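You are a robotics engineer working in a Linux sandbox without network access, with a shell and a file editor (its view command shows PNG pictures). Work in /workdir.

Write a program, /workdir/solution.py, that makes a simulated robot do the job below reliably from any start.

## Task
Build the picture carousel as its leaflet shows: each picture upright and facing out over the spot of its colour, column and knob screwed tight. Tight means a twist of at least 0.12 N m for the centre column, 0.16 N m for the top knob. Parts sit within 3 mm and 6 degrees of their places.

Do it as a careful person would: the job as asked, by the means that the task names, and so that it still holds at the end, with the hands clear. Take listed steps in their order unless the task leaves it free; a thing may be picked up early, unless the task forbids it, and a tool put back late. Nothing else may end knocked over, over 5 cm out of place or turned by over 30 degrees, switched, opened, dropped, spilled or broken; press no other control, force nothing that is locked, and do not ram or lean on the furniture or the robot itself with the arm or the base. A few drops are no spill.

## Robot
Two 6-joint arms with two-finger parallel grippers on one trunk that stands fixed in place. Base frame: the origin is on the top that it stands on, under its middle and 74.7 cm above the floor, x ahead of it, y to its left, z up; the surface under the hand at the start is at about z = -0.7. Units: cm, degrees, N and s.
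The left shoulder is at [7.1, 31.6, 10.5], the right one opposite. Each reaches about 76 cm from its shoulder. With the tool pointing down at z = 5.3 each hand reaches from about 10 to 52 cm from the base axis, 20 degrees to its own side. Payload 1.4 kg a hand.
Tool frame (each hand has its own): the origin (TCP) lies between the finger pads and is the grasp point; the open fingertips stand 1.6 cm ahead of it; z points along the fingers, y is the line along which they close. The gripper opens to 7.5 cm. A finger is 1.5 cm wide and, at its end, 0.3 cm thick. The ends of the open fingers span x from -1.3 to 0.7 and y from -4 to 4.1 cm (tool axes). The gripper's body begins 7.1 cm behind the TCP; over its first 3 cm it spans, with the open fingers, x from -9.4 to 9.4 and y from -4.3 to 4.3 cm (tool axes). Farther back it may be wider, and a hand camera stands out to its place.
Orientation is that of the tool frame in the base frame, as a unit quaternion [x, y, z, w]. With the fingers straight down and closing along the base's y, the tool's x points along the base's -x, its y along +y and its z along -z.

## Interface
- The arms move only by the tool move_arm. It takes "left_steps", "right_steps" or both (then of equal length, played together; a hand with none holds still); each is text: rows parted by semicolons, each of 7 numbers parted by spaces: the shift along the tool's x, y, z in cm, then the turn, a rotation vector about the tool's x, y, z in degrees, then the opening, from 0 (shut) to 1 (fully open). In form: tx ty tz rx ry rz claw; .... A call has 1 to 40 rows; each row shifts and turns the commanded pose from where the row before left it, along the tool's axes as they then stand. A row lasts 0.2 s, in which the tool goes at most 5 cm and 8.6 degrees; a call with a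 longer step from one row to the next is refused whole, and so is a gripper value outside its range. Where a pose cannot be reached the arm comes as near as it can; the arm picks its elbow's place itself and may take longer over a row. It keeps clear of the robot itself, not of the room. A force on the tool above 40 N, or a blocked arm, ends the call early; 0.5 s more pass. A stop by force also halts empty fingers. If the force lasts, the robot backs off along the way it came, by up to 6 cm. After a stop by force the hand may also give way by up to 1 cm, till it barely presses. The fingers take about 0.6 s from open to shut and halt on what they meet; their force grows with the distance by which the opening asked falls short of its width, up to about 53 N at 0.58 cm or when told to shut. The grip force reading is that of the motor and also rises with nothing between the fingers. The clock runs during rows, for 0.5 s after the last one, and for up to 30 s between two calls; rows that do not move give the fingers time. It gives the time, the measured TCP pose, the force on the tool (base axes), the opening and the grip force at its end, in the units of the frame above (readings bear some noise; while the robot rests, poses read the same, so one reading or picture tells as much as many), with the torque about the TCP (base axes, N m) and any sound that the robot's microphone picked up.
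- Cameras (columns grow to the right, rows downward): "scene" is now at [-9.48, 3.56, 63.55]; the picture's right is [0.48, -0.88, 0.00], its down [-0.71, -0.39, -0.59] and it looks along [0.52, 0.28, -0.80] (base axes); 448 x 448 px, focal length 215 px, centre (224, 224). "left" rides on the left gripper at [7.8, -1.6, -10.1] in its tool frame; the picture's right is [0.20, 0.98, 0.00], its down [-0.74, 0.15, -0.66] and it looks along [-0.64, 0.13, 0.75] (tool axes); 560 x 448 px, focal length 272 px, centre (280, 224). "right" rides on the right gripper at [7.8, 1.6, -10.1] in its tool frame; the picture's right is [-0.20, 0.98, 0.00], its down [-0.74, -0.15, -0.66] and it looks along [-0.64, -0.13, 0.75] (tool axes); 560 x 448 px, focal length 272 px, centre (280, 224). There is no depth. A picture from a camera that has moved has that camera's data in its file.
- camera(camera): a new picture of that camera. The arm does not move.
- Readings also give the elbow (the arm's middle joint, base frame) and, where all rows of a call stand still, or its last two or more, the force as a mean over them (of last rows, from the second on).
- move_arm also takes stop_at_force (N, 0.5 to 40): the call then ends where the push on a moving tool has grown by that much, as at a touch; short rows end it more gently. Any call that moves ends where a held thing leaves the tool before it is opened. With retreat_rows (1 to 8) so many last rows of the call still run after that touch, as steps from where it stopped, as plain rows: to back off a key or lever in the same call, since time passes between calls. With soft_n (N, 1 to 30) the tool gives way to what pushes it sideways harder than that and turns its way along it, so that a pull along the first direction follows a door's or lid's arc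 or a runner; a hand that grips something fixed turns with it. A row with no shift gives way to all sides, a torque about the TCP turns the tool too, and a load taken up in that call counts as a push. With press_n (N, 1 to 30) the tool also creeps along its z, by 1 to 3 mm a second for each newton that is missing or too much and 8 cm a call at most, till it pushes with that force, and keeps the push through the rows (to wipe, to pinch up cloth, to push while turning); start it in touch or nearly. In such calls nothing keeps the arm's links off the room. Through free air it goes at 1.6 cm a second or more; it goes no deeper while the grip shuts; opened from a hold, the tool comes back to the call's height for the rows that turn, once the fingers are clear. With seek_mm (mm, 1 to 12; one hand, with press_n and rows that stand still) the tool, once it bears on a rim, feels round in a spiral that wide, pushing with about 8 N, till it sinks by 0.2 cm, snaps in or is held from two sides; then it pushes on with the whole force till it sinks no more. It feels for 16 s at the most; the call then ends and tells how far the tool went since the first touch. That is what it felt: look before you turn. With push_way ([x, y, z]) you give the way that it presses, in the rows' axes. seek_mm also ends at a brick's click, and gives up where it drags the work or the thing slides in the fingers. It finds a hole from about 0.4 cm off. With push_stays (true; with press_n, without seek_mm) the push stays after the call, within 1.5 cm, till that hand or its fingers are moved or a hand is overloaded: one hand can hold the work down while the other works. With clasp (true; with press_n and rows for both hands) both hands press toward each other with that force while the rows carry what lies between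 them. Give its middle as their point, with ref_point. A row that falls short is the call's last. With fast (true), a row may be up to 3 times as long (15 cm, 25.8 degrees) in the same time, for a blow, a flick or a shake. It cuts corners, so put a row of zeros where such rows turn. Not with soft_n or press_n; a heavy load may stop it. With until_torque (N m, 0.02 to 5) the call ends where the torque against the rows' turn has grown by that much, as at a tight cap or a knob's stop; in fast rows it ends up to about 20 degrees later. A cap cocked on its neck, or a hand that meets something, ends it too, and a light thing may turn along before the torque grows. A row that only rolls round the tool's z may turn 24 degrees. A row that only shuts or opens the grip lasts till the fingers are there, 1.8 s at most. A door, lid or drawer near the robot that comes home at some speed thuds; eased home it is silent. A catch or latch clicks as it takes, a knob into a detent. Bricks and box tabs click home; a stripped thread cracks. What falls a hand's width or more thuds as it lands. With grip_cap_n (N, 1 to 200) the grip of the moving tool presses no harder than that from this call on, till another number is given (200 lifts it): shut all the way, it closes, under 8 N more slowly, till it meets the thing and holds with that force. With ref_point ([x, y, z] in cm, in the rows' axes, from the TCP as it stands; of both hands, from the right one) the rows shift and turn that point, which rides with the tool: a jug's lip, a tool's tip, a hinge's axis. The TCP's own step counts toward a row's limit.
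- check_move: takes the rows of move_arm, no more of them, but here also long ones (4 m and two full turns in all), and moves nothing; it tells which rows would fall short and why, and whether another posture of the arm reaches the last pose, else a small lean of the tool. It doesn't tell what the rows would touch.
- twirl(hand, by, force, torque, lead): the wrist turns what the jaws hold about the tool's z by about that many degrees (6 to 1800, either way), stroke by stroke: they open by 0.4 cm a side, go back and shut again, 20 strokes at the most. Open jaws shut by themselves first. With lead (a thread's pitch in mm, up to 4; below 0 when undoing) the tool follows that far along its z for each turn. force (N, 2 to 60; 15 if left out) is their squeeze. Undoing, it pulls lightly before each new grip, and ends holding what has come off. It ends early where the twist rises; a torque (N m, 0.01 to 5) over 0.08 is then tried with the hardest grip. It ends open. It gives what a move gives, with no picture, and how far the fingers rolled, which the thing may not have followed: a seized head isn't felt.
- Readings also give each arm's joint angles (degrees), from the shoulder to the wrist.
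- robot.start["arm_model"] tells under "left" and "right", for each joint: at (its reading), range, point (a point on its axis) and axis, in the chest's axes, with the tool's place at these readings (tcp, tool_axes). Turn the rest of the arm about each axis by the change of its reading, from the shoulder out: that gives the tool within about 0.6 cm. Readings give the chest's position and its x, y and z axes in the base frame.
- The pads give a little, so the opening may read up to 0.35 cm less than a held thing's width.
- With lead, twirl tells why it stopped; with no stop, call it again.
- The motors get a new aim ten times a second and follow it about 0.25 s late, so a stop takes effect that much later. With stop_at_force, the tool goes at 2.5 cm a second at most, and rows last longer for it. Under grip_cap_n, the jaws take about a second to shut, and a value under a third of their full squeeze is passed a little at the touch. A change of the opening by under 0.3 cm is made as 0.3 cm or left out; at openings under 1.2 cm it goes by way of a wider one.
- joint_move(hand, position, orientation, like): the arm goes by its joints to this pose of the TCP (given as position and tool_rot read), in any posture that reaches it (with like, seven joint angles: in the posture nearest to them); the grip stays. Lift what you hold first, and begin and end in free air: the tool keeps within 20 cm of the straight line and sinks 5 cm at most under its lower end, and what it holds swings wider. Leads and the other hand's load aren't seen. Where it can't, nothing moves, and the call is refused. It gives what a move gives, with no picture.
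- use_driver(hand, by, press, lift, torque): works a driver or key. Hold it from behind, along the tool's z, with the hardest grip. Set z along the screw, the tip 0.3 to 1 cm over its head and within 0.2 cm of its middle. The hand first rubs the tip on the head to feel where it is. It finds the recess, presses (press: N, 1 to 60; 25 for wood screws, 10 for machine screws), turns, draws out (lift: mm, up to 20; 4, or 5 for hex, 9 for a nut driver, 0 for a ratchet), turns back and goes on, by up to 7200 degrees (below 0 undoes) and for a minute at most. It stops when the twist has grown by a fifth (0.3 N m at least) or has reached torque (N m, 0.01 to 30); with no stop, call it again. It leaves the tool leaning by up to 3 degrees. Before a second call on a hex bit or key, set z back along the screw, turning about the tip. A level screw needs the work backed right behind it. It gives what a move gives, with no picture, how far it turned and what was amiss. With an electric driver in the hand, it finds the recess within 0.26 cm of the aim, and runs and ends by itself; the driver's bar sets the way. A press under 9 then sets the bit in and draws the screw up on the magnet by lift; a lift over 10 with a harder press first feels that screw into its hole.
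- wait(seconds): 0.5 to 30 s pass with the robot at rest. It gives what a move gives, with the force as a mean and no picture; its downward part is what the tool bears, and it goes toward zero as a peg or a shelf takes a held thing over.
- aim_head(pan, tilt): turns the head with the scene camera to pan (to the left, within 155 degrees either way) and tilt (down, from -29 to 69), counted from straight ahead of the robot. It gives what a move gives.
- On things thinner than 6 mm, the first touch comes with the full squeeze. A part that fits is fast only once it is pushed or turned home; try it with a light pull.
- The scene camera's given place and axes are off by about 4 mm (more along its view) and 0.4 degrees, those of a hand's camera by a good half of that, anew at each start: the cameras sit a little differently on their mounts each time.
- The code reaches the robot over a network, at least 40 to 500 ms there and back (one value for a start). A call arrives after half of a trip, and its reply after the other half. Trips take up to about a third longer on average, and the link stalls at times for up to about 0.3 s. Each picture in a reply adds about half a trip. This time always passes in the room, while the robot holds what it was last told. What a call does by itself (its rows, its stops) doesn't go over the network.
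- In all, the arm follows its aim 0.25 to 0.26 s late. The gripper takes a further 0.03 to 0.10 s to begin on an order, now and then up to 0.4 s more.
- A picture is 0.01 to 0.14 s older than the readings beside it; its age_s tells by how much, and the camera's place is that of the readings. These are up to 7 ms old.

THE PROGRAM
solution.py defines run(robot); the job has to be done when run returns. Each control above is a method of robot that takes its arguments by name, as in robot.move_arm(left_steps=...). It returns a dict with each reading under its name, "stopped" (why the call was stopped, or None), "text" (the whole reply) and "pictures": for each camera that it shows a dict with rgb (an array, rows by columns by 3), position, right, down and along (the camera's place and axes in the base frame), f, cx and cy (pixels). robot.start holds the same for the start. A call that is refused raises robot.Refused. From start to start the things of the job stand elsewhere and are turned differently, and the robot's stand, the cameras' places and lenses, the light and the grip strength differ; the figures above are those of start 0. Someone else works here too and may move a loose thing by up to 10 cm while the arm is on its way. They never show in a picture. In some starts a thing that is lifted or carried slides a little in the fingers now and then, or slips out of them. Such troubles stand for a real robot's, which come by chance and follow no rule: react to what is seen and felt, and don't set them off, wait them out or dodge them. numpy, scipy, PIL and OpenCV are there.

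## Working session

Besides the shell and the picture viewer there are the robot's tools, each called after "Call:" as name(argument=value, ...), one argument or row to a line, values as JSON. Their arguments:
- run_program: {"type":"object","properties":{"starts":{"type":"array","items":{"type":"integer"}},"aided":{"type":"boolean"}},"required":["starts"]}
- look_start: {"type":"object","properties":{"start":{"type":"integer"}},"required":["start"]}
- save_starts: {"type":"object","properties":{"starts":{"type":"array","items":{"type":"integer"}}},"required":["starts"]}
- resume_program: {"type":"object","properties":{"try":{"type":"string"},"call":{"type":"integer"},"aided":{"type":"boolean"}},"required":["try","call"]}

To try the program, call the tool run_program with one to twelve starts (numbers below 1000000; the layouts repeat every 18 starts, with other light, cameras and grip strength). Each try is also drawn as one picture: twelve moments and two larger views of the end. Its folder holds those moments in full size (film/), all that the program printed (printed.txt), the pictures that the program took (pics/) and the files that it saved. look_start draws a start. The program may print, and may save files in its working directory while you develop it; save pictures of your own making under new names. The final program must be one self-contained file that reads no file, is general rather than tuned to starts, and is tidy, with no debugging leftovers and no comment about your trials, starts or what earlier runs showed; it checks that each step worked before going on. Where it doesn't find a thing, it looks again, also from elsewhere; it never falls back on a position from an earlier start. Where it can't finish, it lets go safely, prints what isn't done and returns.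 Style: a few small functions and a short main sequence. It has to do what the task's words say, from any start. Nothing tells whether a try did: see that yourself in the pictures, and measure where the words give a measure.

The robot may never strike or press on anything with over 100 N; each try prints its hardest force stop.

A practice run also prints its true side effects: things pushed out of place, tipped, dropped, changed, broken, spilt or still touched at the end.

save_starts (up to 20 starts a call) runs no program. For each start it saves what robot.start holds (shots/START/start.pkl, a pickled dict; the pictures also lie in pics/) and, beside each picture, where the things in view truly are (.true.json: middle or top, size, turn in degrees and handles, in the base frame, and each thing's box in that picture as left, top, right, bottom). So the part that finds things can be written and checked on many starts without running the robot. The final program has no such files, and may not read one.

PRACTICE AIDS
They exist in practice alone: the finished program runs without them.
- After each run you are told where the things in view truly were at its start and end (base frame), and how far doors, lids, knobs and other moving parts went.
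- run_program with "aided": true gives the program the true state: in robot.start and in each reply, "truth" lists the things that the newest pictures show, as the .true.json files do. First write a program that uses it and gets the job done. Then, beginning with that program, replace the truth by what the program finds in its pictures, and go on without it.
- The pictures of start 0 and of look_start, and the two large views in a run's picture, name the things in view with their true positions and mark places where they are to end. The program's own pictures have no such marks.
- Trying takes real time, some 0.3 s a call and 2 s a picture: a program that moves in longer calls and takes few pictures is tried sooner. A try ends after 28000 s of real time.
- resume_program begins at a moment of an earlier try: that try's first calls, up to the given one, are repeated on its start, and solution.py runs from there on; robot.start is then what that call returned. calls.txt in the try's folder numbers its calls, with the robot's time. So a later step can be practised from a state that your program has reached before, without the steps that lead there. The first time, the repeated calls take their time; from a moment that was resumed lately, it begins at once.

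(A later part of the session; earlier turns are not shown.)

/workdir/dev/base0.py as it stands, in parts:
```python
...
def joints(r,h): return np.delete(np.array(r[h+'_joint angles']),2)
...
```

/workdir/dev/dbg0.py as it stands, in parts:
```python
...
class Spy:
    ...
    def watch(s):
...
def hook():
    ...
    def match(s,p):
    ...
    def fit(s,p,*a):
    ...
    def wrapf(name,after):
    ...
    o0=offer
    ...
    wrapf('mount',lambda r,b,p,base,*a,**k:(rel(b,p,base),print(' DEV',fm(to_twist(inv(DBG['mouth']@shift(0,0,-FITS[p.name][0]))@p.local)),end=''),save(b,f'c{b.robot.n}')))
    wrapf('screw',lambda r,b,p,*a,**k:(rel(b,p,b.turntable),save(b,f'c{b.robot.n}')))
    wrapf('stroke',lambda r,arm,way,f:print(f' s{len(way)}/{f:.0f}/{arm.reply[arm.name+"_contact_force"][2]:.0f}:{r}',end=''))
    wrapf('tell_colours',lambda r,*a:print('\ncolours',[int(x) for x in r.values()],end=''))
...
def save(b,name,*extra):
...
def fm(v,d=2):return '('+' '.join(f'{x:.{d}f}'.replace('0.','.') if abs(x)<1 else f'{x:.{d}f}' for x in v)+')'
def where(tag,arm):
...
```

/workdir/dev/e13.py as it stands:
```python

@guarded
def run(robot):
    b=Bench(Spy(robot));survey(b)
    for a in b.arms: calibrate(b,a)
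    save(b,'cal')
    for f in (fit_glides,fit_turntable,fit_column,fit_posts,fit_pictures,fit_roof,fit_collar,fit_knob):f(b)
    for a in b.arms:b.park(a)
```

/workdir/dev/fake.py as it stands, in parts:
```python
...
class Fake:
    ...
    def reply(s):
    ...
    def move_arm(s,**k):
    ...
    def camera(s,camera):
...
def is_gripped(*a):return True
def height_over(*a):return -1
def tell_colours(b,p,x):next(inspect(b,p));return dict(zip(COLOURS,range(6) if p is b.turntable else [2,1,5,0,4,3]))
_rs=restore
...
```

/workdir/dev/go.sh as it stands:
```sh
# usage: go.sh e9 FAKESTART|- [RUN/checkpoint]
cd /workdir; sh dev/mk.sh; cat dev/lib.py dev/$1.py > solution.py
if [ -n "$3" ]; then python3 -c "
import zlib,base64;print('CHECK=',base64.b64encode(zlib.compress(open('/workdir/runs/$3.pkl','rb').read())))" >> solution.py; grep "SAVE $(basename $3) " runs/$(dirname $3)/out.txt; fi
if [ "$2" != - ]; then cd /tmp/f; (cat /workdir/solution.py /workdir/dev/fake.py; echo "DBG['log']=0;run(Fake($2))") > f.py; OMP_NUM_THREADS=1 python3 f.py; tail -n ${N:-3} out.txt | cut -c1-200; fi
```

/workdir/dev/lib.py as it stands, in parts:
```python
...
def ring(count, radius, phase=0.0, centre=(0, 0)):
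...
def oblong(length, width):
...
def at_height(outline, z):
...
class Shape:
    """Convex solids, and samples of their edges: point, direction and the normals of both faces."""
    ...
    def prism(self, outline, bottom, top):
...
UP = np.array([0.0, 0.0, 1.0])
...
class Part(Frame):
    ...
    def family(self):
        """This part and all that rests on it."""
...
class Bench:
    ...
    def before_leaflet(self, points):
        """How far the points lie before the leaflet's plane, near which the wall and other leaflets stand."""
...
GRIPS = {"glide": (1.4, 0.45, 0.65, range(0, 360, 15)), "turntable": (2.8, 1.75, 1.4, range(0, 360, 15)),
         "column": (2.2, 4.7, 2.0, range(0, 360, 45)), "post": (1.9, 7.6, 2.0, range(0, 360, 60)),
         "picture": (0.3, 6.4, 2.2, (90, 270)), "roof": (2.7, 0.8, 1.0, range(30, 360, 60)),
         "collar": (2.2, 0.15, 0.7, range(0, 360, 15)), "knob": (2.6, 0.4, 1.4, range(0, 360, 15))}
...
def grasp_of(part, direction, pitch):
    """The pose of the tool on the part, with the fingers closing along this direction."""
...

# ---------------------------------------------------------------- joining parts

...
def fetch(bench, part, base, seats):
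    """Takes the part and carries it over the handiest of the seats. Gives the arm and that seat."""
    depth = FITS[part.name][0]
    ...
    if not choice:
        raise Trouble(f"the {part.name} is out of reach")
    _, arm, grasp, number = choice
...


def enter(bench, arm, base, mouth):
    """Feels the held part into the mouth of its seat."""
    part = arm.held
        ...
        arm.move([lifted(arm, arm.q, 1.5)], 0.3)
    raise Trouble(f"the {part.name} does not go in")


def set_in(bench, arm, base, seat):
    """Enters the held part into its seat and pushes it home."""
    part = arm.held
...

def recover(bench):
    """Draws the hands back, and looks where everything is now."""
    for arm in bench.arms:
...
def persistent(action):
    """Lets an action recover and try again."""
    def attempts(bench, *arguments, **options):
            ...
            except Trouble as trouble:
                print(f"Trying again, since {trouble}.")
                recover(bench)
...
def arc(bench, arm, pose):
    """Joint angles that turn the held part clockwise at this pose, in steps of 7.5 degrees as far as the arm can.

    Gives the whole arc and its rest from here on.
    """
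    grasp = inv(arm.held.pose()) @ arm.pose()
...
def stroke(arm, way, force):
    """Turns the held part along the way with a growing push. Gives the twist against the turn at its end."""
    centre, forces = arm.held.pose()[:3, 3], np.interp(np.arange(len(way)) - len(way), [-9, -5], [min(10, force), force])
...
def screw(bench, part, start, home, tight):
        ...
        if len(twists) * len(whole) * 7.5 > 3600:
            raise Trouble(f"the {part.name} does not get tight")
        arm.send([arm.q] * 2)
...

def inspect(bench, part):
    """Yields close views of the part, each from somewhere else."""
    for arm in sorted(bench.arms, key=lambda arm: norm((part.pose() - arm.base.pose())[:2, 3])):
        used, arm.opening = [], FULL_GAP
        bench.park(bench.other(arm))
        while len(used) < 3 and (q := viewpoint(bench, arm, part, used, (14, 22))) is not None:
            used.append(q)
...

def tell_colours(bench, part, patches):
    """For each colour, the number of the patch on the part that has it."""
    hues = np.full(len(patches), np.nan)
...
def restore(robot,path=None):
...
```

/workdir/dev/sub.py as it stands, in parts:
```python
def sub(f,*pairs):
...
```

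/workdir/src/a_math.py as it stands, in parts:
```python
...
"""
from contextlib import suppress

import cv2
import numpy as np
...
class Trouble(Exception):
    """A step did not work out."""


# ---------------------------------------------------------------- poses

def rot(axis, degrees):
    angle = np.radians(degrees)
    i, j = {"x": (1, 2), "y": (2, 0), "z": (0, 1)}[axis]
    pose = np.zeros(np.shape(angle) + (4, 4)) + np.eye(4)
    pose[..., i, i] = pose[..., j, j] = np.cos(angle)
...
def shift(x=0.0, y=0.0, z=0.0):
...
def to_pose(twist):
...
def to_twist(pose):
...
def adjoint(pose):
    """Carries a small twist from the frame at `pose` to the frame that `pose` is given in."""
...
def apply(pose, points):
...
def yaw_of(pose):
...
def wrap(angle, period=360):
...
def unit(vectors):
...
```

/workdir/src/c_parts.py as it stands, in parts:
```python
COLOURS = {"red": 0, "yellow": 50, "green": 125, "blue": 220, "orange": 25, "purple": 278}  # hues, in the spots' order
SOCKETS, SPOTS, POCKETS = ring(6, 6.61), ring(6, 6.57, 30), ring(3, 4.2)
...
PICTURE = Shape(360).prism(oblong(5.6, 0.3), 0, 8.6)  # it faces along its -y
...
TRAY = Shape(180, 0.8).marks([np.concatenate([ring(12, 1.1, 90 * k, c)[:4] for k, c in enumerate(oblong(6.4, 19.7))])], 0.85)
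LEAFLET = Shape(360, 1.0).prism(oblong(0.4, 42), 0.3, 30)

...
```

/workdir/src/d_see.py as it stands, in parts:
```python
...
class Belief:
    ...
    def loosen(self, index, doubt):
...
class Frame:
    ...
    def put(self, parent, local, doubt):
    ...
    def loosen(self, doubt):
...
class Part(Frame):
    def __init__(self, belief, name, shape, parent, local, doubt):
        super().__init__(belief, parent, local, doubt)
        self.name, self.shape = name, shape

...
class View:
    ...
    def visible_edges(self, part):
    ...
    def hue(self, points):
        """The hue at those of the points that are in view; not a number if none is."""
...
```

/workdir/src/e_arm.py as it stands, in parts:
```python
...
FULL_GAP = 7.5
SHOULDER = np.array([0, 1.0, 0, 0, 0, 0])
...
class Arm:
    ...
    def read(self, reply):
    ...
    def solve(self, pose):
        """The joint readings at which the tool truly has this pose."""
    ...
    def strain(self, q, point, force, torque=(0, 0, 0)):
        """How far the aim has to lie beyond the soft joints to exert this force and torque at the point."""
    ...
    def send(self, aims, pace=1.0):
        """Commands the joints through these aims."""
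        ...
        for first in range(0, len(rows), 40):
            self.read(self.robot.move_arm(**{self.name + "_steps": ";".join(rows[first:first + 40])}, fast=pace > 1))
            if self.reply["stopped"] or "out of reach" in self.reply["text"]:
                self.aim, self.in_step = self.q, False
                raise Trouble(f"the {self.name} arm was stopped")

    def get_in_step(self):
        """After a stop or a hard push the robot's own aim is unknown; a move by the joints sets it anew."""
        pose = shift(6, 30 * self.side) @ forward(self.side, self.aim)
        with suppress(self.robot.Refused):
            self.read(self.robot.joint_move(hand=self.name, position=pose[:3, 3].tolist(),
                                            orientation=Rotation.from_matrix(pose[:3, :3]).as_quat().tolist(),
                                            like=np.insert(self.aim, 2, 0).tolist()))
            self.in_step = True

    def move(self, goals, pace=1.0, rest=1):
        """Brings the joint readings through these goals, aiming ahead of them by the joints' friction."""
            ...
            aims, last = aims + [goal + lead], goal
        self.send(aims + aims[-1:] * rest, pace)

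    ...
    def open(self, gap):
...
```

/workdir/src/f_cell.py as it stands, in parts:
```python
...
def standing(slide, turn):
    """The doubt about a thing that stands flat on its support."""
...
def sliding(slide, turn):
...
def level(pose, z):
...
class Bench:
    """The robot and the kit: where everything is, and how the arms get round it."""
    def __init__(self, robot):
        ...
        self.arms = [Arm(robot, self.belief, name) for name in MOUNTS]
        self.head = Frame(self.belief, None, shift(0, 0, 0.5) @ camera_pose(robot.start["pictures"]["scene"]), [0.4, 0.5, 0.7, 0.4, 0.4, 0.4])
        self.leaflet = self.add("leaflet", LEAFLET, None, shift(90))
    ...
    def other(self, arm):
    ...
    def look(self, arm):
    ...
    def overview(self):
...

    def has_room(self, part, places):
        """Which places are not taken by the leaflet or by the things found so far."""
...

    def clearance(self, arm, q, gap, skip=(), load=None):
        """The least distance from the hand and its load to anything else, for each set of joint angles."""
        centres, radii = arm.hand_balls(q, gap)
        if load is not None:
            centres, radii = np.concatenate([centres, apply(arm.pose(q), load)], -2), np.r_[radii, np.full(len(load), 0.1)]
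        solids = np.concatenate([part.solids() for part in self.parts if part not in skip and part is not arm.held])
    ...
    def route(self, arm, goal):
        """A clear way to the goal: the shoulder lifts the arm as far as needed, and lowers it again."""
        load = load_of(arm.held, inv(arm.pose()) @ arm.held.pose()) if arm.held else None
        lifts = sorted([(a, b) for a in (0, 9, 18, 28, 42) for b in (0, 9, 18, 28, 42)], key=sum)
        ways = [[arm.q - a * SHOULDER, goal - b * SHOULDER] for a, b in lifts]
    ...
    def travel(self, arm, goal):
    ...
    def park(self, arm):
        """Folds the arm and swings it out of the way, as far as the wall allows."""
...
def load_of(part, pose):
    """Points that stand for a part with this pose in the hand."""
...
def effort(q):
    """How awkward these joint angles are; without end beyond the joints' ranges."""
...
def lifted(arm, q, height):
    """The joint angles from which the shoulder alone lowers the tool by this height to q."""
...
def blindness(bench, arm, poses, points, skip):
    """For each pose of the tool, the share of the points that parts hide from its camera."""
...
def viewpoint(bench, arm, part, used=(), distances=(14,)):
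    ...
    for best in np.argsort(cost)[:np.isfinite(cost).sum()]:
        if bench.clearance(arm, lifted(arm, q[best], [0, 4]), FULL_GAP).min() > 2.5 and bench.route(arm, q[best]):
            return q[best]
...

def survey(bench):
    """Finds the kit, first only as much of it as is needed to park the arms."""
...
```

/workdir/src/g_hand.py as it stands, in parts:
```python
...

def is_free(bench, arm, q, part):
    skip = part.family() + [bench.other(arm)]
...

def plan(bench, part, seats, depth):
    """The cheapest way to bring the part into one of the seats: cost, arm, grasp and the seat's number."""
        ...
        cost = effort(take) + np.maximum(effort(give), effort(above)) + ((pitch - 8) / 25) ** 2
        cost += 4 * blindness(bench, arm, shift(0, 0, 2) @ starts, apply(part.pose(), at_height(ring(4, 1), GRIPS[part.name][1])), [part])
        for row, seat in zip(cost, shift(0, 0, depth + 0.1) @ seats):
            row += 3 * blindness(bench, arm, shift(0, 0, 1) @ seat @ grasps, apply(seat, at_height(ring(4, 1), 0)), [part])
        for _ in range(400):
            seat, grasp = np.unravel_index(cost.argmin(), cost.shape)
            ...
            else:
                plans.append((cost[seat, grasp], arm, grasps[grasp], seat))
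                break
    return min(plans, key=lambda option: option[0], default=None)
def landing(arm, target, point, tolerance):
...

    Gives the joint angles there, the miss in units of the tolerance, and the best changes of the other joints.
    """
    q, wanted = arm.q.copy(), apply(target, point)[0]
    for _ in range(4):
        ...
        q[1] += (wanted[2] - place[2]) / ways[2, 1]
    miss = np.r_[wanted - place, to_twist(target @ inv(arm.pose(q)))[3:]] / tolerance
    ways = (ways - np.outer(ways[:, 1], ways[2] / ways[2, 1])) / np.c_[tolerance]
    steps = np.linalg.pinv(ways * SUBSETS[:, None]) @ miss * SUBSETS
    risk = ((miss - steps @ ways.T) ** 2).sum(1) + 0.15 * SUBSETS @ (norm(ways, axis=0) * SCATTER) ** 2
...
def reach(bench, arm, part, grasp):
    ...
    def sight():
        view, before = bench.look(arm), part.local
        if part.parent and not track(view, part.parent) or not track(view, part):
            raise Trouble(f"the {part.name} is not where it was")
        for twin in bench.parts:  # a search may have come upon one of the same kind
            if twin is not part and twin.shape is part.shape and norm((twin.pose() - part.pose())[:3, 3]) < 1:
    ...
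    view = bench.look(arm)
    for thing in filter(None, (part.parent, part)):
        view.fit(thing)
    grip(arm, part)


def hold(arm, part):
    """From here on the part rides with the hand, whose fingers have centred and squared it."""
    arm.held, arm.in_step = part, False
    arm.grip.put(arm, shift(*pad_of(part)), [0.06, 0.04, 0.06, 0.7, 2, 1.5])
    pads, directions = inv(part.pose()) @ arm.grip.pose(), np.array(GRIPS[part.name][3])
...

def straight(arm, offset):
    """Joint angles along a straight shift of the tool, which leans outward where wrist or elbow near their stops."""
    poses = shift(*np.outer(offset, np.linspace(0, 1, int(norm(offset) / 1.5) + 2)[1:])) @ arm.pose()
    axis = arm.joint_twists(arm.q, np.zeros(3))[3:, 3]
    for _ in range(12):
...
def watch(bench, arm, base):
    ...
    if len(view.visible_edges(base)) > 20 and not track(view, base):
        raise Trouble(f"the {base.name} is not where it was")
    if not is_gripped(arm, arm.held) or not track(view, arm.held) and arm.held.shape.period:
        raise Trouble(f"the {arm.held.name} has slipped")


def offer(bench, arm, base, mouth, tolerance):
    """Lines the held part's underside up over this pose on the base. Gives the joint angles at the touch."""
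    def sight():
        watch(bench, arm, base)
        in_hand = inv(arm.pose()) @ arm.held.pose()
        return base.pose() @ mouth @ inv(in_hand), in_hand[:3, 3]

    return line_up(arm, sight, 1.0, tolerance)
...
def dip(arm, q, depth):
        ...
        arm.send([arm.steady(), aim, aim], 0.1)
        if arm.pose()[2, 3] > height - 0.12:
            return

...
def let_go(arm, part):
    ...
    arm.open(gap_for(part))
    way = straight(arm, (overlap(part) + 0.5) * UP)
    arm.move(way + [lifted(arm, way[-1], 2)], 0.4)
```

View /workdir/v/m.png

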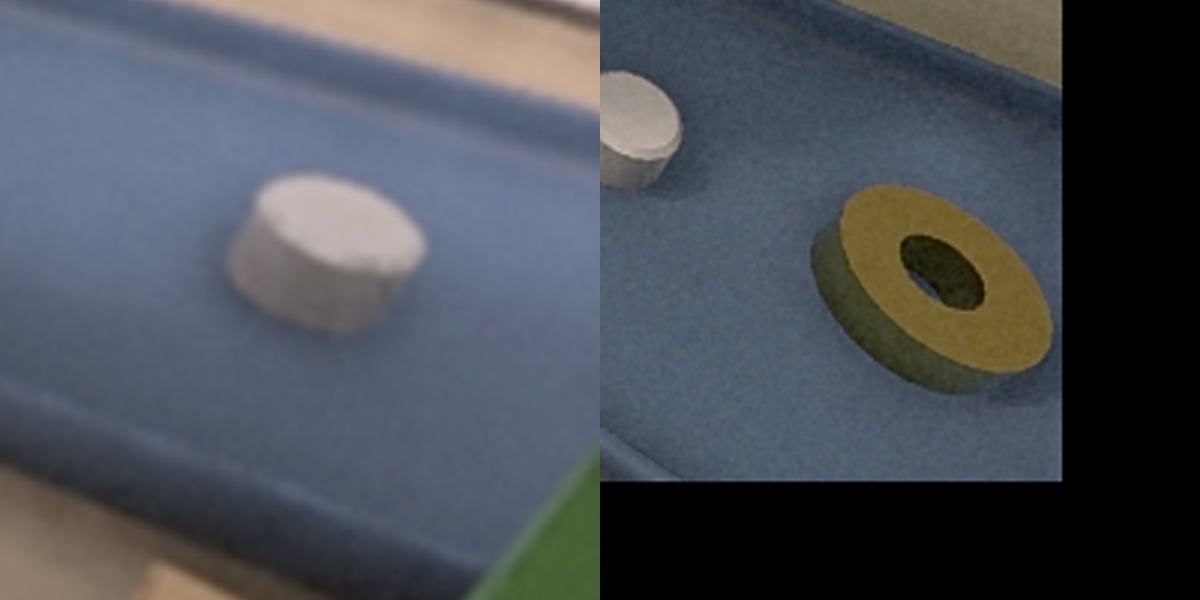

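```bash
cd /workdir; cp -r src dev/src_032; cd dev; cat sub.py; python3 - <<'E'
from sub import sub
import os;os.chdir('/workdir')
sub('src/a_math.py','''    """A step did not work out."""
''','''    """A step did not work out."""
    part = None


class Missing(Trouble):
    def __init__(self, part):
        super().__init__(f"the {part.name} is not where it was")
        self.part = part
''')
sub('src/e_arm.py','''            self.read(self.robot.move_arm(**{self.name + "_steps": ";".join(rows[first:first + 40])}, fast=pace > 1))
            if self.reply["stopped"] or "out of reach" in self.reply["text"]:
                self.aim, self.in_step = self.q, False
                raise Trouble(f"the {self.name} arm was stopped")
''','''            with suppress(self.robot.Refused):
                self.read(self.robot.move_arm(**{self.name + "_steps": ";".join(rows[first:first + 40])}, fast=pace > 1))
                if not self.reply["stopped"] and "out of reach" not in self.reply["text"]:
                    continue
            self.aim, self.in_step = self.q, False
            raise Trouble(f"the {self.name} arm was stopped")
''','''        self.send(aims + aims[-1:] * rest, pace)''','''        self.send([self.q + aims[0] - goals[0]] * (pace < 1) + aims + aims[-1:] * rest, pace)''')
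sub('src/g_hand.py','''        cost += 4 * blindness(''','''        if part.shape is PICTURE:  # the arm is most exact across its own plane
            cost += (give[..., 5] / 18) ** 2
        cost += 4 * blindness(''',
'''    miss = np.r_[wanted - place, to_twist(target @ inv(arm.pose(q)))[3:]] / tolerance
    ways = (ways - np.outer(ways[:, 1], ways[2] / ways[2, 1])) / np.c_[tolerance]
''','''    scale = adjoint(rot("z", 90 - yaw_of(target @ rot("z", 90)))) / np.c_[tolerance]
    miss = scale @ np.r_[wanted - place, to_twist(target @ inv(arm.pose(q)))[3:]]
    ways = scale @ (ways - np.outer(ways[:, 1], ways[2] / ways[2, 1]))
''','''    Gives the joint angles there, the miss in units of the tolerance, and the best changes of the other joints.
''','''    Gives the joint angles there, the miss in units of the tolerance, and the best changes of the other joints.
    The tolerance is given along the pads, across them and upward.
''','''        if part.parent and not track(view, part.parent) or not track(view, part):
            raise Trouble(f"the {part.name} is not where it was")
''','''        for thing in filter(None, (part.parent, part)):
            if not track(view, thing):
                raise Missing(thing)
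''','''    arm.held, arm.in_step = part, False
    arm.grip''','''    arm.held, arm.in_step, part.origin = part, False, (part.parent, part.local, part.pose())
    arm.grip''','''def straight(arm, offset):
    """Joint angles along a straight shift of the tool, which leans outward where wrist or elbow near their stops."""
    poses = shift(*np.outer(offset, np.linspace(0, 1, int(norm(offset) / 1.5) + 2)[1:])) @ arm.pose()
''','''def straight(arm, motion):
    """Joint angles along a straight motion of the tool, which leans outward where wrist or elbow near their stops."""
    twist = to_twist(inv(arm.pose()) @ motion @ arm.pose())
    poses = arm.pose() @ np.array([to_pose(share * twist) for share in np.linspace(0, 1, int(norm(twist[:3]) / 1.5) + 2)[1:]])
''','''        raise Trouble(f"the {base.name} is not where it was")
''','''        raise Missing(base)
''','''        raise Trouble(f"the {arm.held.name} has slipped")

''','''        raise Trouble(f"the {arm.held.name} has slipped")
    return view

''','''def offer(bench, arm, base, mouth, tolerance):
    """Lines the held part's underside up over this pose on the base. Gives the joint angles at the touch."""
    def sight():
        watch(bench, arm, base)
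        in_hand = inv(arm.pose()) @ arm.held.pose()
        return base.pose() @ mouth @ inv(in_hand), in_hand[:3, 3]
''','''def offer(bench, arm, base, mouth, tolerance, amend=lambda view: np.eye(4)):
    """Lines the held part's underside up over this pose on the base. Gives the joint angles at the touch."""
    def sight():
        amendment = amend(watch(bench, arm, base))
        in_hand = inv(arm.pose()) @ arm.held.pose()
        return base.pose() @ mouth @ amendment @ inv(in_hand), in_hand[:3, 3]
''','''        if arm.pose()[2, 3] > height - 0.12:
            return''','''        skid = (arm.pose(q) @ inv(arm.pose()) @ arm.held.pose() - arm.held.pose())[:2, 3]
        if arm.pose()[2, 3] > height - 0.12 or norm(skid) > 0.35 + 0.2 * sink:
            return''','''straight(arm, (overlap(part) + 0.5) * UP)''','''straight(arm, shift(0, 0, overlap(part) + 0.5))''')
sub('src/c_parts.py','''LEAFLET =''','''TRAY.solids = Shape(0).prism(oblong(8.4, 21.7), 0, 0.4).solids
LEAFLET =''')
s=open('src/h_job.py').read()
insp=s[s.index('def inspect('):s.index('def tell_colours(')]
s=s.replace(insp,'');open('src/h_job.py','w').write(s)
sub('src/f_cell.py','def survey(bench):',insp+'''def locate(bench, part):
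    """Measures a large part from close by. Tells whether it is about where it was believed to be."""
    for view in inspect(bench, part):
        part.loosen(sliding(2, part.shape.period / 3 if part in (bench.foot, bench.column) else 8))
        if view.fit(part, bench.looks[part][3]):
            return True
    return False


def seek(bench, part):
    """Looks for a small round part in widening circles. Tells whether it was found."""
    centre, twins = part.pose()[:2, 3], [twin for twin in bench.parts if twin.shape is part.shape and twin is not part]

    def rate(view, place):
        share = 0
        for doubt in (1.5, 1.5, 0.3):
            part.put(None, bench.resting(part, place), standing(doubt, 0))
            share, measurement = view.match(part)
            if share < 0.45:
                return 0, None
            place = apply(part.local, measurement[0][:3])[0, :2]
        whole = len(view.visible_edges(part)) > 0.45 * len(part.shape.edges)
        return share * whole * all(norm(twin.pose()[:2, 3] - place) > 1.2 for twin in twins), part.local

    for middle in [centre, *ring(6, 15, 0, centre), *ring(12, 30, 0, centre)]:
        part.put(None, bench.resting(part, middle), np.zeros(6))
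        for view in islice(inspect(bench, part, (22, 28)), 3 if middle is centre else 1):
            share, pose = max((rate(view, middle + step) for step in np.mgrid[-9:10:3, -9:10:3].reshape(2, -1).T), key=lambda find: find[0])
            part.put(None, pose if share > 0.62 else bench.resting(part, middle), standing(0.3, 0))
            if share > 0.62:
                return True
    return False


def survey(bench):''','def inspect(bench, part):','def inspect(bench, part, distances=(14, 22)):','used, (14, 22))','used, distances)',
'''    def has_room(''','''    def resting(self, part, place):
        """The pose of a part that stands at this place, on the table or on whatever is there."""
        solids = np.concatenate([other.solids() for other in self.looks if other is not part])
        points = at_height(np.tile(place, (300, 1)), np.arange(300) / 20)
        inside = (solids[..., :3] @ points.T + solids[..., 3:] < 0.02).all(1).any(0)
        return shift(*place, points[inside, 2].max(initial=0))

    def has_room(''')
sub('src/a_math.py','from contextlib import suppress\n','from contextlib import suppress\nfrom itertools import islice\n')
sub('src/d_see.py','self.name, self.shape = name, shape','self.name, self.shape, self.origin = name, shape, None')
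E
cat > /workdir/src/h_job.py <<'E'


# ---------------------------------------------------------------- trying again

def write_off(bench, arm):
    """Notes that the held part has left the fingers: it fell back where it was taken from, or lies under the hand."""
    part, arm.held = arm.held, None
    parent, local, pose = part.origin
    if norm((part.pose() - pose)[:2, 3]) < 1:
        part.put(parent, local, standing(0.3, 3))
    else:
        part.put(None, level(part.pose(), 0), standing(2, part.shape.period / 4))
    return part


def recover(bench, missing):
    """Draws the hands back, and looks where everything is now."""
    for arm in bench.arms:
        if arm.held and not is_gripped(arm, arm.held):
            missing = write_off(bench, arm)
        if not arm.held:
            arm.open(max(arm.opening, min(arm.gap + 1.7, FULL_GAP)))
        arm.move(straight(arm, shift(0, 0, np.clip(24 - arm.pose()[2, 3], 0.1, 11))), 0.3)
        if not arm.in_step:
            arm.get_in_step()
    for arm in sorted(bench.arms, key=lambda arm: bool(arm.held)):
        bench.park(arm)
    view = bench.overview()
    for part in bench.looks:
        if not part.parent and part is not bench.column:
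            track(view, part)
    if missing in bench.looks:
        if not locate(bench, missing) and missing.pose()[2, 3] < 1:
            find(bench, [missing])
            locate(bench, missing)
    elif missing and not missing.shape.period:
        parent, local = missing.parent, missing.local
        if not seek(bench, missing):
            missing.put(parent, local, standing(1, 0))


def persistent(action):
    """Lets an action recover and try again."""
    def attempts(bench, *arguments):
        for _ in range(4):
            try:
                return action(bench, *arguments)
            except Trouble as trouble:
                print(f"Trying again, since {trouble}.")
                with suppress(Trouble):
                    recover(bench, trouble.part)
        return action(bench, *arguments)
    return attempts


# ---------------------------------------------------------------- joining parts

# For each part: how deep it goes into its seat, how far it is first dipped in, how exactly it has to be
# turned, and the push that seats it.
FITS = {"glide": (0.8, 0.3, 20, 0), "turntable": (0.65, 0.65, 20, 6), "column": (0.4, 0.4, 20, 4), "post": (1.0, 1.0, 2, 8),
        "picture": (8.7, 1.3, 1.3, 3), "roof": (3.45, 1.3, 2, 8), "collar": (1.65, 1.2, 20, 2), "knob": (0.4, 0.4, 20, 4)}
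ANY_TURN = rot("z", np.arange(0, 360, 15))


def choose(bench, part, seats, depth):
    choice = plan(bench, part, seats, depth)
    if not choice:
        raise Trouble(f"the {part.name} is out of reach")
    return choice[1:]


def fetch(bench, part, base, seats):
    """Takes the part and carries it over the handiest of the seats. Gives the arm and that seat."""
    depth = FITS[part.name][0]
    arm, grasp, number = choose(bench, part, base.pose() @ seats, depth)
    if not arm.held:
        rise = depth + 1 if part.parent is base else 2
        reach(bench, arm, part, grasp)
        hold(arm, part)
        arm.move(straight(arm, shift(0, 0, rise)), 0.4)
        track(bench.look(arm), part)
    for aside in (4, 0) if part in (bench.turntable, bench.roof) else (0,):  # a plate hides what lies right under it
        pose = base.pose() @ shift(0, 0, depth) @ seats[number] @ inv(part.pose()) @ arm.pose()
        bench.travel(arm, lifted(arm, arm.solve(pose @ rot("y", -aside) @ shift(-aside)), 3))
        watch(bench, arm, base)
    return arm, seats[number]


def enter(bench, arm, base, mouth):
    """Feels the held part into the mouth of its seat."""
    part = arm.held
    _, lead, turn, _ = FITS[part.name]
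    if part in (bench.column, bench.knob):  # they sink in so little that the height of the stud has to be felt first
        dip(arm, offer(bench, arm, base, shift(0.65) @ mouth, [0.2, 0.2, 1, 2, 2, turn]), 1.0)
        touch(part, base, mouth)
        arm.move([lifted(arm, arm.q, 1.5)], 0.3)
    for _ in range(7):
        dip(arm, offer(bench, arm, base, mouth, [0.12, 0.12, 1, 2, 2, turn]), lead)
        if part in (bench.turntable, bench.roof, bench.collar) and height_over(part, base.pose() @ mouth) > -lead / 2:
            touch(part, base, mouth)
        if feel(arm, base.pose() @ mouth, lead / 2):
            return
        arm.move([lifted(arm, arm.q, 1.5)], 0.3)
    raise Trouble(f"the {part.name} does not go in")


def set_in(bench, arm, base, seat):
    """Enters the held part into its seat and pushes it home."""
    part = arm.held
    depth, _, _, push = FITS[part.name]
    enter(bench, arm, base, shift(0, 0, depth) @ seat)
    if depth > 1:
        arm.move(straight(arm, base.pose() @ seat @ rot("z", yaw_of(inv(base.pose() @ seat) @ part.pose()) * (part.shape.period == 0))
                          @ inv(part.pose())), 0.2)
    for force in push * np.array([1, 1.4, 1.8]) if push else []:
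        press(arm, force)
        if height_over(part, base.pose() @ seat) < 0.2:
            return
    if push and height_over(part, base.pose() @ seat) > 0.5:
        raise Trouble(f"the {part.name} does not go home")


def mount(bench, part, base, seats):
    """Brings the part into a seat, lets it go and checks that it sits there."""
    arm, seat = fetch(bench, part, base, seats)
    set_in(bench, arm, base, seat)
    part.put(base, seat, standing(0.03, 0.5))
    let_go(arm, part)
    view = bench.look(arm)
    track(view, base)
    part.loosen([0.05, 0.05, 0.8, 1, 1, 1])
    if not view.fit(part, 0.33):
        raise Missing(part)
    if height_over(part, base.pose() @ seat) > 0.5:
        raise Trouble(f"the {part.name} stands too high")


def grooves(bench, view, seat):
    """Measures how the posts beside a picture's seat lean. Gives how far their tops are off, and how far spread."""
    tops = []
    for post in sorted(bench.posts, key=lambda post: norm((post.local - seat)[:3, 3]))[:2]:
        post.put(bench.turntable, level(post.local, 0.75), [0, 0, 0, 2.5, 2.5, 0.3])
        view.fit(post, 0.33)
        tops.append(apply(inv(seat) @ post.local, 9.7 * UP)[0, :2])
    middle, across = np.mean(tops, 0), tops[1] - tops[0]
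    return shift(*middle) @ rot("z", np.degrees(across[1] / across[0])), norm(across) - SOCKETS[0, 0]


def slide_down(bench, arm, seat):
    """Slides the held picture down its grooves. Gives up where an edge has missed its groove and spreads the posts."""
    table, picture, (depth, lead, turn, push) = bench.turntable, arm.held, FITS["picture"]
    mouth = shift(0, 0, depth) @ seat
    dip(arm, offer(bench, arm, table, mouth, [0.17, 0.08, 1, 2, 2, turn], lambda view: grooves(bench, view, seat)[0]), lead)
    if height_over(picture, table.pose() @ mouth) > -0.75:
        return False
    for height in (4, 0):
        arm.move(straight(arm, table.pose() @ shift(0, 0, height) @ seat @ inv(picture.pose())), 0.2)
        if grooves(bench, watch(bench, arm, table), seat)[1] > 0.55:
            return False
    press(arm, push)
    return height_over(picture, table.pose() @ seat) < 0.6


def slot(bench, picture, seat):
    """Brings the picture into its seat between two posts."""
    table = bench.turntable
    arm, _ = fetch(bench, picture, table, seat[None])
    for _ in range(8):
        if slide_down(bench, arm, seat):
            picture.put(table, seat, standing(0.03, 0.5))
            return let_go(arm, picture)
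        arm.move(straight(arm, shift(0, 0, FITS["picture"][0] + 1.3 - height_over(picture, table.pose() @ seat))), 0.25)
    raise Trouble("the picture does not go in")


def arc(bench, arm, pose):
    """Joint angles that turn the held part clockwise at this pose, in steps of 7.5 degrees as far as the arm can.

    Gives the whole arc and its rest from here on.
    """
    grasp = inv(arm.held.pose()) @ arm.pose()
    q = arm.solve(pose @ rot("z", np.arange(180, -181, -7.5)) @ grasp)
    free = np.isfinite(effort(q)) & (bench.clearance(arm, q - SHOULDER, gap_for(arm.held)) > 0.1)
    first, last = 24 - np.argmin([*free[23::-1], False]), 24 + np.argmin([*free[25:], False])
    return q[first + (last - first) % 6:last + 1], q[24:last + 1]


def stroke(arm, way, force):
    """Turns the held part along the way with a growing push. Gives the twist against the turn at its end."""
    centre, forces = arm.held.pose()[:3, 3], np.interp(np.arange(len(way)) - len(way), [-9, -5], [min(10, force), force])
    goals = [q + arm.strain(q, centre, -push * UP) for q, push in zip(way, forces)]
    arm.move(goals[:-5:2] + goals[-5:], 2)
    return arm.reply[arm.name + "_torque"][2]


def tighten(arm, way, tight):
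    """Turns the held part till it is tight. The push on it brakes the turntable, which slips before the thread can strip."""
    part, twists, rise, force = arm.held, [], 0, 150 * tight + 8
    while len(twists) < 3 or rise < 1.4 * tight:
        if len(twists) * len(way) * 7.5 > 3600:
            raise Trouble(f"the {part.name} does not get tight")
        arm.send([arm.q] * 2)
        arm.open(gap_for(part) + 0.4)
        arm.move(way[::-3], 3)
        grip(arm, part)
        twists.append(stroke(arm, way, force))
        rise = twists[-1] - min(np.median(twists[:4]), 0.11)
        if rise > 0.08 and arm.reply[arm.name + "_contact_force"][2] < 31:
            force += 3
    arm.send([arm.q] * 2)


def screw(bench, part, start, home, tight):
    """Sets the part on its stud, unless it is there already, and screws it tight."""
    table = bench.turntable
    if part.parent is table:
        arm, grasp, _ = choose(bench, part, part.pose()[None], 0)
        reach(bench, arm, part, grasp)
        seat = level(part.local, start)
        hold(arm, part)
    else:
        arm, seat = fetch(bench, part, table, shift(0, 0, start) @ ANY_TURN)
        set_in(bench, arm, table, seat)
    try:
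        whole, rest = arc(bench, arm, table.pose() @ level(seat, home))
        stroke(arm, rest, 3)
        tighten(arm, whole, tight)
    finally:
        table.loosen(sliding(0.1, 18))
        track(bench.look(arm), table)
        part.put(table, shift(0, 0, home) @ rot("z", yaw_of(inv(table.pose()) @ part.pose())), standing(0.02, 2))
        let_go(arm, part)


def turn_table(bench, heading):
    """Turns the turntable by its column to this heading."""
    column, table = bench.column, bench.turntable
    for count in range(int(abs(wrap(heading - yaw_of(table.pose()))) / 100) + 1, 0, -1):
        turns = rot("z", np.linspace(0, wrap(heading - yaw_of(table.pose())) / count, 15))
        arm, grasp, _ = choose(bench, column, column.pose() @ turns[-1:], 0)
        reach(bench, arm, column, grasp)
        arm.move([q + arm.strain(q, column.pose()[:3, 3], -3 * UP) for q in arm.solve(column.pose() @ turns @ grasp)])
        table.local = table.local @ turns[-1]
        table.loosen(sliding(0.1, 4))
        let_go(arm, column)
        track(bench.look(arm), table)


def tell_colours(bench, part, patches):
    """For each colour, the number of the patch on the part that has it."""
    hues = np.full(len(patches), np.nan)
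    for view in inspect(bench, part):
        if track(view, part):
            hues = np.where(np.isnan(hues), [view.hue(apply(part.pose(), patch)) for patch in patches], hues)
            misfit = np.nan_to_num(wrap(np.subtract.outer(list(COLOURS.values()), hues))) ** 2
            rows, numbers = linear_sum_assignment(misfit)
            if not np.isnan(hues).any() and misfit[rows, numbers].max() < 50 ** 2:
                return dict(zip(COLOURS, numbers))
    raise Missing(part)


# ---------------------------------------------------------------- the leaflet's steps

def get_ready(bench):
    persist(survey, bench)
    for arm in bench.arms:
        persist(calibrate, bench, arm)


def fit_glides(bench):
    persist(confirm, bench, bench.foot)
    for glide, pocket in zip(bench.glides, POCKETS):
        persist(mount, bench, glide, bench.foot, shift(*pocket, 1.2) @ ANY_TURN)


def fit_turntable(bench):
    persist(mount, bench, bench.turntable, bench.foot, shift(0, 0, 2.3) @ ANY_TURN)
    bench.turntable.put(None, level(bench.turntable.pose(), 2.3), standing(0.1, 1))
    bench.foot.put(bench.turntable, shift(0, 0, -2.3), standing(0.03, 0))


def fit_column(bench):
    persist(confirm, bench, bench.column)
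    persist(screw, bench, bench.column, 4.1, 3.5, 0.12)


def fit_posts(bench):
    def distance(pose):
        return norm((pose - bench.arms[0].base.pose())[:2, 3])

    sockets = [rot("z", 60 * k) @ shift(SOCKETS[0, 0], 0, 0.75) for k in range(6)]
    sockets.sort(key=lambda socket: -distance(bench.turntable.pose() @ socket))
    for post, socket in zip(sorted(bench.posts, key=lambda post: distance(post.pose())), sockets):
        persist(mount, bench, post, bench.turntable, socket @ rot("z", np.arange(0, 360, 120)))


def fit_pictures(bench):
    table, border = bench.turntable, np.array([(x, -0.15, 8.35) for x in np.linspace(-2.4, 2.4, 9)])
    spots = persist(tell_colours, bench, table, [at_height(ring(5, 0.2, 0, spot), 1.75) for spot in SPOTS])
    pictures = persist(tell_colours, bench, bench.picture_rack, [apply(picture.local, border) for picture in bench.pictures])
    for colour in COLOURS:
        picture = bench.pictures[pictures[colour]]
        seat = rot("z", 120 + 60 * spots[colour]) @ shift(0, -5.72, 1.75)
        costs = {turn: choice[0] + 0.6 * (turn != 0) + abs(turn) / 400 for turn in range(-165, 181, 15)
                 if (choice := plan_turned(bench, picture, seat, turn))}
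        turn = min(costs, key=costs.get, default=0)
        if turn:
            persist(turn_table, bench, yaw_of(table.pose()) + turn)
        persist(slot, bench, picture, seat)


def plan_turned(bench, picture, seat, turn):
    table, pose = bench.turntable, bench.turntable.local
    table.local = pose @ rot("z", turn)
    choice = plan(bench, picture, table.pose() @ seat[None], FITS["picture"][0])
    table.local = pose
    return choice


def fit_roof(bench):
    persist(mount, bench, bench.roof, bench.turntable, shift(0, 0, 10.5) @ rot("z", np.arange(0, 360, 60)))


def fit_collar(bench):
    persist(mount, bench, bench.collar, bench.turntable, shift(0, 0, 12.3) @ ANY_TURN)


def fit_knob(bench):
    persist(screw, bench, bench.knob, 13.6, 13.15, 0.16)


def put_down(bench, arm):
    """Sets the held part down on the nearest free patch of the table."""
    part, base = arm.held, arm.base.pose()
    grasp, bottom = inv(part.pose()) @ arm.pose(), inv(base) @ level(part.pose(), 0.2)
    turn, out = np.reshape(np.meshgrid(sorted(range(-90, 91, 10), key=abs), range(-20, 11, 5), indexing="ij"), (2, -1))
    poses = base @ rot("z", turn) @ shift(*np.outer(unit(bottom[:3, 3]), out)) @ bottom
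    q = arm.solve(poses @ grasp)
    free = np.isfinite(effort(q)) & (bench.clearance(arm, q - 3 * SHOULDER, 4, load=load_of(part, inv(grasp))) > 0.5)
    free &= (poses[:, 0, 3] > 12) & bench.has_room(bench.foot, poses[:, :3, 3])
    if free.any():
        bench.travel(arm, lifted(arm, q[free][0], 4))
        arm.move([q[free][0]], 0.2)
    let_go(arm, part)
    part.put(None, level(part.pose(), 0), standing(1, 5))


def run(robot):
    bench = Bench(robot)
    steps = {"survey": get_ready, "glides": fit_glides, "turntable": fit_turntable, "column": fit_column, "posts": fit_posts,
             "pictures": fit_pictures, "roof": fit_roof, "collar": fit_collar, "knob": fit_knob}
    try:
        for name, step in list(steps.items()):
            step(bench)
            del steps[name]
        print("The carousel is built.")
    except Trouble as trouble:
        print(f"Giving up, since {trouble}. Not done: {', '.join(steps)}.")
    for arm in bench.arms:
        with suppress(Trouble):
            if arm.held:
                withdraw(bench, arm)
                put_down(bench, arm)
            bench.park(arm)
E
cd /workdir/dev; python3 - <<'E'
from sub import sub
import os;os.chdir('/workdir')
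s=open('src/h_job.py').read()
old=s[s.index('def recover('):s.index('# ---------------------------------------------------------------- joining parts')]
sub('src/h_job.py',old,'''def withdraw(arm):
    """Draws the hand straight up. Gives the part that it has lost, if any."""
    lost = write_off(arm) if arm.held and not is_gripped(arm, arm.held) else None
    if not arm.held:
        arm.open(max(arm.opening, min(arm.gap + 1.7, FULL_GAP)))
    arm.move(straight(arm, shift(0, 0, np.clip(24 - arm.pose()[2, 3], 0.1, 11))), 0.3)
    if not arm.in_step:
        arm.get_in_step()
    return lost


def recover(bench, missing):
    """Draws the hands back, and looks where everything is now."""
    for arm in bench.arms:
        missing = withdraw(arm) or missing
    for arm in sorted(bench.arms, key=lambda arm: bool(arm.held)):
        bench.park(arm)
    view = bench.overview()
    for part in bench.looks:
        if not part.parent and part is not bench.column:
            track(view, part)
    if missing in bench.looks:
        if not locate(bench, missing) and missing.pose()[2, 3] < 1:
            find(bench, [missing])
            locate(bench, missing)
    elif missing and not missing.shape.period:
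        parent, local = missing.parent, missing.local
        if not seek(bench, missing):
            missing.put(parent, local, standing(1, 0))


def confirm(bench, part):
    if not locate(bench, part):
        raise Missing(part)


def persist(action, bench, *arguments):
    """Does the action; where it meets trouble, recovers and tries again."""
    for _ in range(4):
        try:
            return action(bench, *arguments)
        except Trouble as trouble:
            print(f"Trying again, since {trouble}.")
            with suppress(Trouble):
                recover(bench, trouble.part)
    return action(bench, *arguments)


''','def write_off(bench, arm):','def write_off(arm):','''            if arm.held:
                withdraw(bench, arm)
                put_down(bench, arm)
''','''            withdraw(arm)
            if arm.held:
                put_down(bench, arm)
''')
sub('src/f_cell.py','''        used, arm.opening = [], FULL_GAP
''','''        used, arm.opening = [], 0 if arm.held else FULL_GAP
''')
E
grep -n "mount'" dbg0.py; cat mk.sh fk.sh
```

```text
def sub(f,*pairs):
    f='/workdir/'+f;s=open(f).read()
    for a,b in zip(pairs[::2],pairs[1::2]):
        assert a in s,a
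        s=s.replace(a,b)
    open(f,'w').write(s)
66:    wrapf('mount',lambda r,b,p,base,*a,**k:(rel(b,p,base),print(' DEV',fm(to_twist(inv(DBG['mouth']@shift(0,0,-FITS[p.name][0]))@p.local)),end=''),save(b,f'c{b.robot.n}')))
cd /workdir/dev; cat ../src/[a-z]_*.py dbg0.py > lib.py
# fk.sh START : kinematic dry run of solution.py
mkdir -p /tmp/f$1; cd /tmp/f$1; rm -f *; (cat /workdir/solution.py /workdir/dev/fake.py; echo "DBG['log']=0;run(Fake($1))") > f.py; OMP_NUM_THREADS=1 python3 f.py
echo "$1: $(grep -E 'TAKE|TURN|Try|Error|Trouble' out.txt | sed -E 's/ t=[0-9.]+ call=[0-9]+//; s/ \[.*//; s/TAKE (...)[a-z]* (.)[a-z]* pitch /\1.\2/' | cut -c1-120| tr '\n' ' ') arcs $(grep -oE ' s [0-9]+' out.txt | uniq | tr -d '\n')"
```

```bash
cd /workdir/dev; python3 - <<'E'
from sub import sub
sub('src/h_job.py','''straight(arm, base.pose() @ seat @ rot("z", yaw_of(inv(base.pose() @ seat) @ part.pose()) * (part.shape.period == 0))
                          @ inv(part.pose())), 0.2)''','''straight(arm, base.pose() @ seat @ inv(part.pose())), 0.2)''',
'load=load_of(part, inv(grasp))','loaded=True')
sub('src/f_cell.py','skip=(), load=None):','skip=(), loaded=False):','''        if load is not None:
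''','''        if loaded and arm.held:
            load = load_of(arm.held, inv(arm.pose()) @ arm.held.pose())
''','''        load = load_of(arm.held, inv(arm.pose()) @ arm.held.pose()) if arm.held else None
''','','load=load','loaded=True','[0, 4]), FULL_GAP)','[0, 4]), FULL_GAP, loaded=True)',
'''key=lambda arm: norm((part.pose() - arm.base.pose())[:2, 3])):
        used''','''key=lambda arm: (bool(arm.held), norm((part.pose() - arm.base.pose())[:2, 3]))):
        used''')
sub('dev/dbg0.py',"""    wrapf('screw',""","""    wrapf('slot',lambda r,b,p,*a:(b.look(b.arms[0]) and 0,save(b,f'c{b.robot.n}')) if 0 else save(b,f'c{b.robot.n}'))
    wrapf('grooves',lambda r,b,v,s:(print(' GRV',fm([*r[0][:2,3],yaw_of(r[0]),r[1]]),end=''),where('at',v.camera.parent)))
    wrapf('get_ready',lambda r,b:save(b,'cal'))
    wrapf('seek',lambda r,b,p:print('\\nSEEK',r,fm(p.pose()[:3,3]),end=''))
    wrapf('screw',""",'''    def run(robot):
        import traceback
        hook()
        try:f(robot)''','''    def run(robot):
        import traceback
        hook()
        try:f(robot)''')
open('/workdir/dev/e13.py','w').write('''
job=run
@guarded
def run(robot):job(Spy(robot))
''')
sub('dev/fake.py','def height_over(*a):return -1','def height_over(*a):return -1\ndef grooves(*a):return np.eye(4),0')
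E
cd ..; sh dev/go.sh e13 -; nproc; for s in 0 4 14; do sh dev/fk.sh $s & done; wait
```

```text
2
14: gli.r10 gli.r10 gli.r5 tur.r10 col.l35 pos.r20 pos.r15 pos.r30 pos.r15 pos.r25 pos.r20 pic.l40 col.r10 TURNED -68.04874704701469 pic.l40 Trying again, since the picture is out of reach.   #135 picture rack 0.00 NO , turntable 0.16 NO , roof 0.79 , post rack 0.67 (-.4 -.0 .4 .0 -.0 -.3), tray 0.55 (-.8 .4    #136 picture rack 0.00 NO , turntable 0.16 NO , roof 0.79 , post rack 0.66 (-.2 .0 .3 .0 -.0 -.0), tray 0.55 (-.6 .4 .   #137 picture rack 0.00 NO , turntable 0.16 NO , roof 0.79 , post rack 0.66 (-.2 .0 .2 .0 -.0 -.0), tray 0.55 (-.5 .3 .  arcs  s 8 s 13
4: gli.l10 gli.l10 gli.l5 tur.l10 col.l35 pos.l10 pos.l10 pos.l10 pos.l10 pos.l15 pos.l20 col.l5 TURNED -132.38361655868337 pic.l15 col.l10 TURNED -192.38361655868337 pic.l15 col.l5 TURNED 107.61638344131666 pic.l15 col.l5 TURNED 47.61638344131666 pic.l15 col.l10 TURNED -12.383616558683329 pic.l15 Trying again, since the picture is out of reach.   #177 picture rack 0.72 , turntable 0.19 NO , roof 0.70 (.2 .2 -.3 -.0 -.0 .1), post rack 0.64 , tray 0.65 (-.4 -.1 .4    #178 picture rack 0.72 , turntable 0.20 NO , roof 0.70 (.2 .3 -.3 -.0 -.0 .1), post rack 0.64 , tray 0.66 (-.3 -.0 .4    #179 picture rack 0.72 , turntable 0.19 NO , roof 0.71 (.2 .3 -.3 -.0 -.0 .1), post rack 0.65 , tray 0.66 (-.3 -.0 .3   arcs  s 13 s 19
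0: gli.l10 gli.l10 gli.l10 tur.l10 col.l10 pos.l10 pos.l10 pos.l10 pos.l10 pos.l15 pos.l15 col.l10 col.l10 TURNED -171.08579560065277 pic.l15 col.l5 col.l5 TURNED -291.0857956006528 pic.r25 pic.l15 col.l5 TURNED 8.914204399347256 pic.l15 col.l5 TURNED -51.08579560065273 pic.l25 col.l5 TURNED -111.08579560065273 pic.l15 roo.l15 col.l15 kno.l20  arcs  s 17 s 31 s 12 s 19
```

```bash
cd /workdir/dev; grep -B6 -m1 'Trying' /tmp/f14/out.txt | cut -c1-200; python3 - <<'E'
from lib import *
import glob
for s in (14,4):
  f=sorted(glob.glob(f'/tmp/f{s}/c[0-9]*.pkl'),key=lambda x:int(x.split('/c')[-1][:-4]))[-1]
  b,_=restore(None,f);part=b.pictures[5 if s==14 else 3];print(part.pose()[:3,3],b.turntable.pose()[:3,3],b.before_leaflet(part.pose()[:3,3]))
  for a in b.arms:
    direction, pitch = np.reshape(np.meshgrid(GRIPS[part.name][3], np.arange(-30, 70, 5)), (2, -1))
    q=a.solve(part.pose()@grasp_of(part,direction,pitch));e=effort(q)
    print(a.name,[(int(pitch[i]),float(b.clearance(a,lifted(a,q[i],[0,3,6]),gap_for(part),part.family()+[b.other(a)]).min().round(2))) for i in np.where(np.isfinite(e))[0]])
E
```

```text
  #132 turntable 0.90 , picture 0.90  GRV (.00 .00 .00 .00) at (.07 .02 1.10) (-0 1 -0) F 0 m0.0
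   hover (.07 .02 1.10) (-0 1 -0) F 0 dip (-.05 -.02 -.89) (0 -1 0) F 0 (-.05 -.02 -.89)
  #133 turntable 0.90 , picture 0.90  GRV (.00 .00 .00 .00) at (.01 .00 -4.70) (0 -0 0) F 0
  #134 turntable 0.90 , picture 0.90  GRV (.00 .00 .00 .00) at (.01 .00 -8.70) (0 -0 0) F 0
   press (.01 .00 -8.70) (0 -0 0) F 0 (.01 .00 -.00)
SAVE c423 call 423 t 545.9999999999903
Trying again, since the picture is out of reach.
[36.2 88.4  0.4] [ 22.12 -20.96   2.3 ] [18.91]
left [(55, -0.37), (60, -1.02), (65, -0.92)]
right []
[28.87 15.9   0.4 ] [27.37 29.33  2.3 ] [18.62]
left [(-30, 4.19), (-30, -1.36), (-25, 4.23), (-25, -1.34), (-20, 4.28), (-20, -1.64), (-15, 4.33), (-15, -1.26), (-10, 4.24), (-10, -0.82), (-5, 3.16), (-5, -0.29), (0, 2.13), (0, 0.12), (5, 1.17), (10, 0.28), (15, -0.53), (20, -1.25), (25, -1.74), (30, -2.51), (35, -2.62), (40, -2.46), (45, -2.35), (50, -2.2), (55, -2.19), (60, -2.27), (65, -2.68)]
right [(20, 1.97), (25, 2.58), (30, 3.17), (35, 3.43), (40, 3.87), (45, 4.36), (50, 4.49), (55, 3.42), (60, 2.11), (65, 0.8)]
```

```bash
cd /workdir/dev; python3 - <<'E'
from sub import sub
s=open('/workdir/src/g_hand.py').read()
sub('src/g_hand.py',s[s.index('def is_free('):s.index('def plan(')],'''def crowding(bench, arm, q, part):
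    """A cost for bringing the hand down to these joint angles so close to other things that it may brush them."""
    way = lifted(arm, q, [0.9 * (GRIPS[part.name][1] < 2), 3, 6])
    lack = 0.15 - bench.clearance(arm, way, gap_for(part), part.family() + [bench.other(arm)]).min()
    return 0 if lack < 0 else 5 + 20 * lack if lack < 0.9 else np.inf


''',s[s.index('        for _ in range(400):'):s.index('''            else:
                plans.append''')],'''        checked_take, checked_give = np.zeros(len(grasps), bool), np.zeros(cost.shape, bool)
        while np.isfinite(cost.min()):
            seat, grasp = np.unravel_index(cost.argmin(), cost.shape)
            if not checked_take[grasp]:
                cost[:, grasp] += crowding(bench, arm, take[grasp], part)
                checked_take[grasp] = True
            elif not checked_give[seat, grasp]:
                alike = norm(give - give[seat, grasp], axis=-1) < 1
                cost[alike] += crowding(bench, arm, give[seat, grasp], part)
                checked_give |= alike
''','np.arange(-30, 70, 5)','np.arange(-30, 70, 2.5 if part.shape is PICTURE else 5)')
E
cd ..; sh dev/go.sh e13 -; for s in 4 11; do sh dev/fk.sh $s | sed -E 's/TURNED [-0-9.]+//g' & done; wait;  for s in 9 17; do sh dev/fk.sh $s | sed -E 's/TURNED [-0-9.]+//g' | cut -c1-400 & done; wait
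```

```text
11: Trying again, since the foot is not where it was.   #17 foot 0.90 Trying again, since the foot is not where it was.   #20 foot 0.90 Trying again, since the foot is not where it was.   #23 foot 0.90 Trying again, since the foot is not where it was.  arcs 
4: gli.l10 gli.l10 gli.l5 tur.l10 col.l35 pos.l10 pos.l10 pos.l10 pos.l10 pos.l15 pos.l20 col.l5  pic.l18 col.l10  pic.l18 col.l5  pic.l18 col.l5  pic.l18 col.l10  pic.l18 col.l5 col.l5  pic.r55 roo.l15 col.l10 kno.l15  arcs  s 13 s 19 s 11 s 19
9: gli.l10 gli.l10 gli.l10 tur.l10 col.l55 Trying again, since the post is out of reach.   #62 picture rack 0.63 , turntable 0.26 NO , roof 0.34 (5.2 -6.3 -.6 -.1 .1 -2.3), post rack 0.18 NO , tray 0.79 (-.3 -   #63 picture rack 0.63 , turntable 0.26 NO , roof 0.34 (-.4 -.3 .2 -.0 -.0 -1.2), post rack 0.18 NO , tray 0.78 (-.2 -.   #64 picture rack 0.64 , turntable 0.25 NO , roof 0.35 (-.3 -.3 .2 -
17: gli.r10 gli.r10 gli.r10 tur.r10 col.l15 pos.l30 pos.l20 pos.l20 pos.l15 pos.l15 pos.l15 col.r10  pic.r18 col.r10 col.r10  pic.l25 col.r10 col.r10  pic.r18 col.r10  pic.r18 col.r10  pic.r18 col.r10  pic.r18 roo.l20 col.r15 kno.r20  arcs  s 10 s 19 s 8 s 13
```

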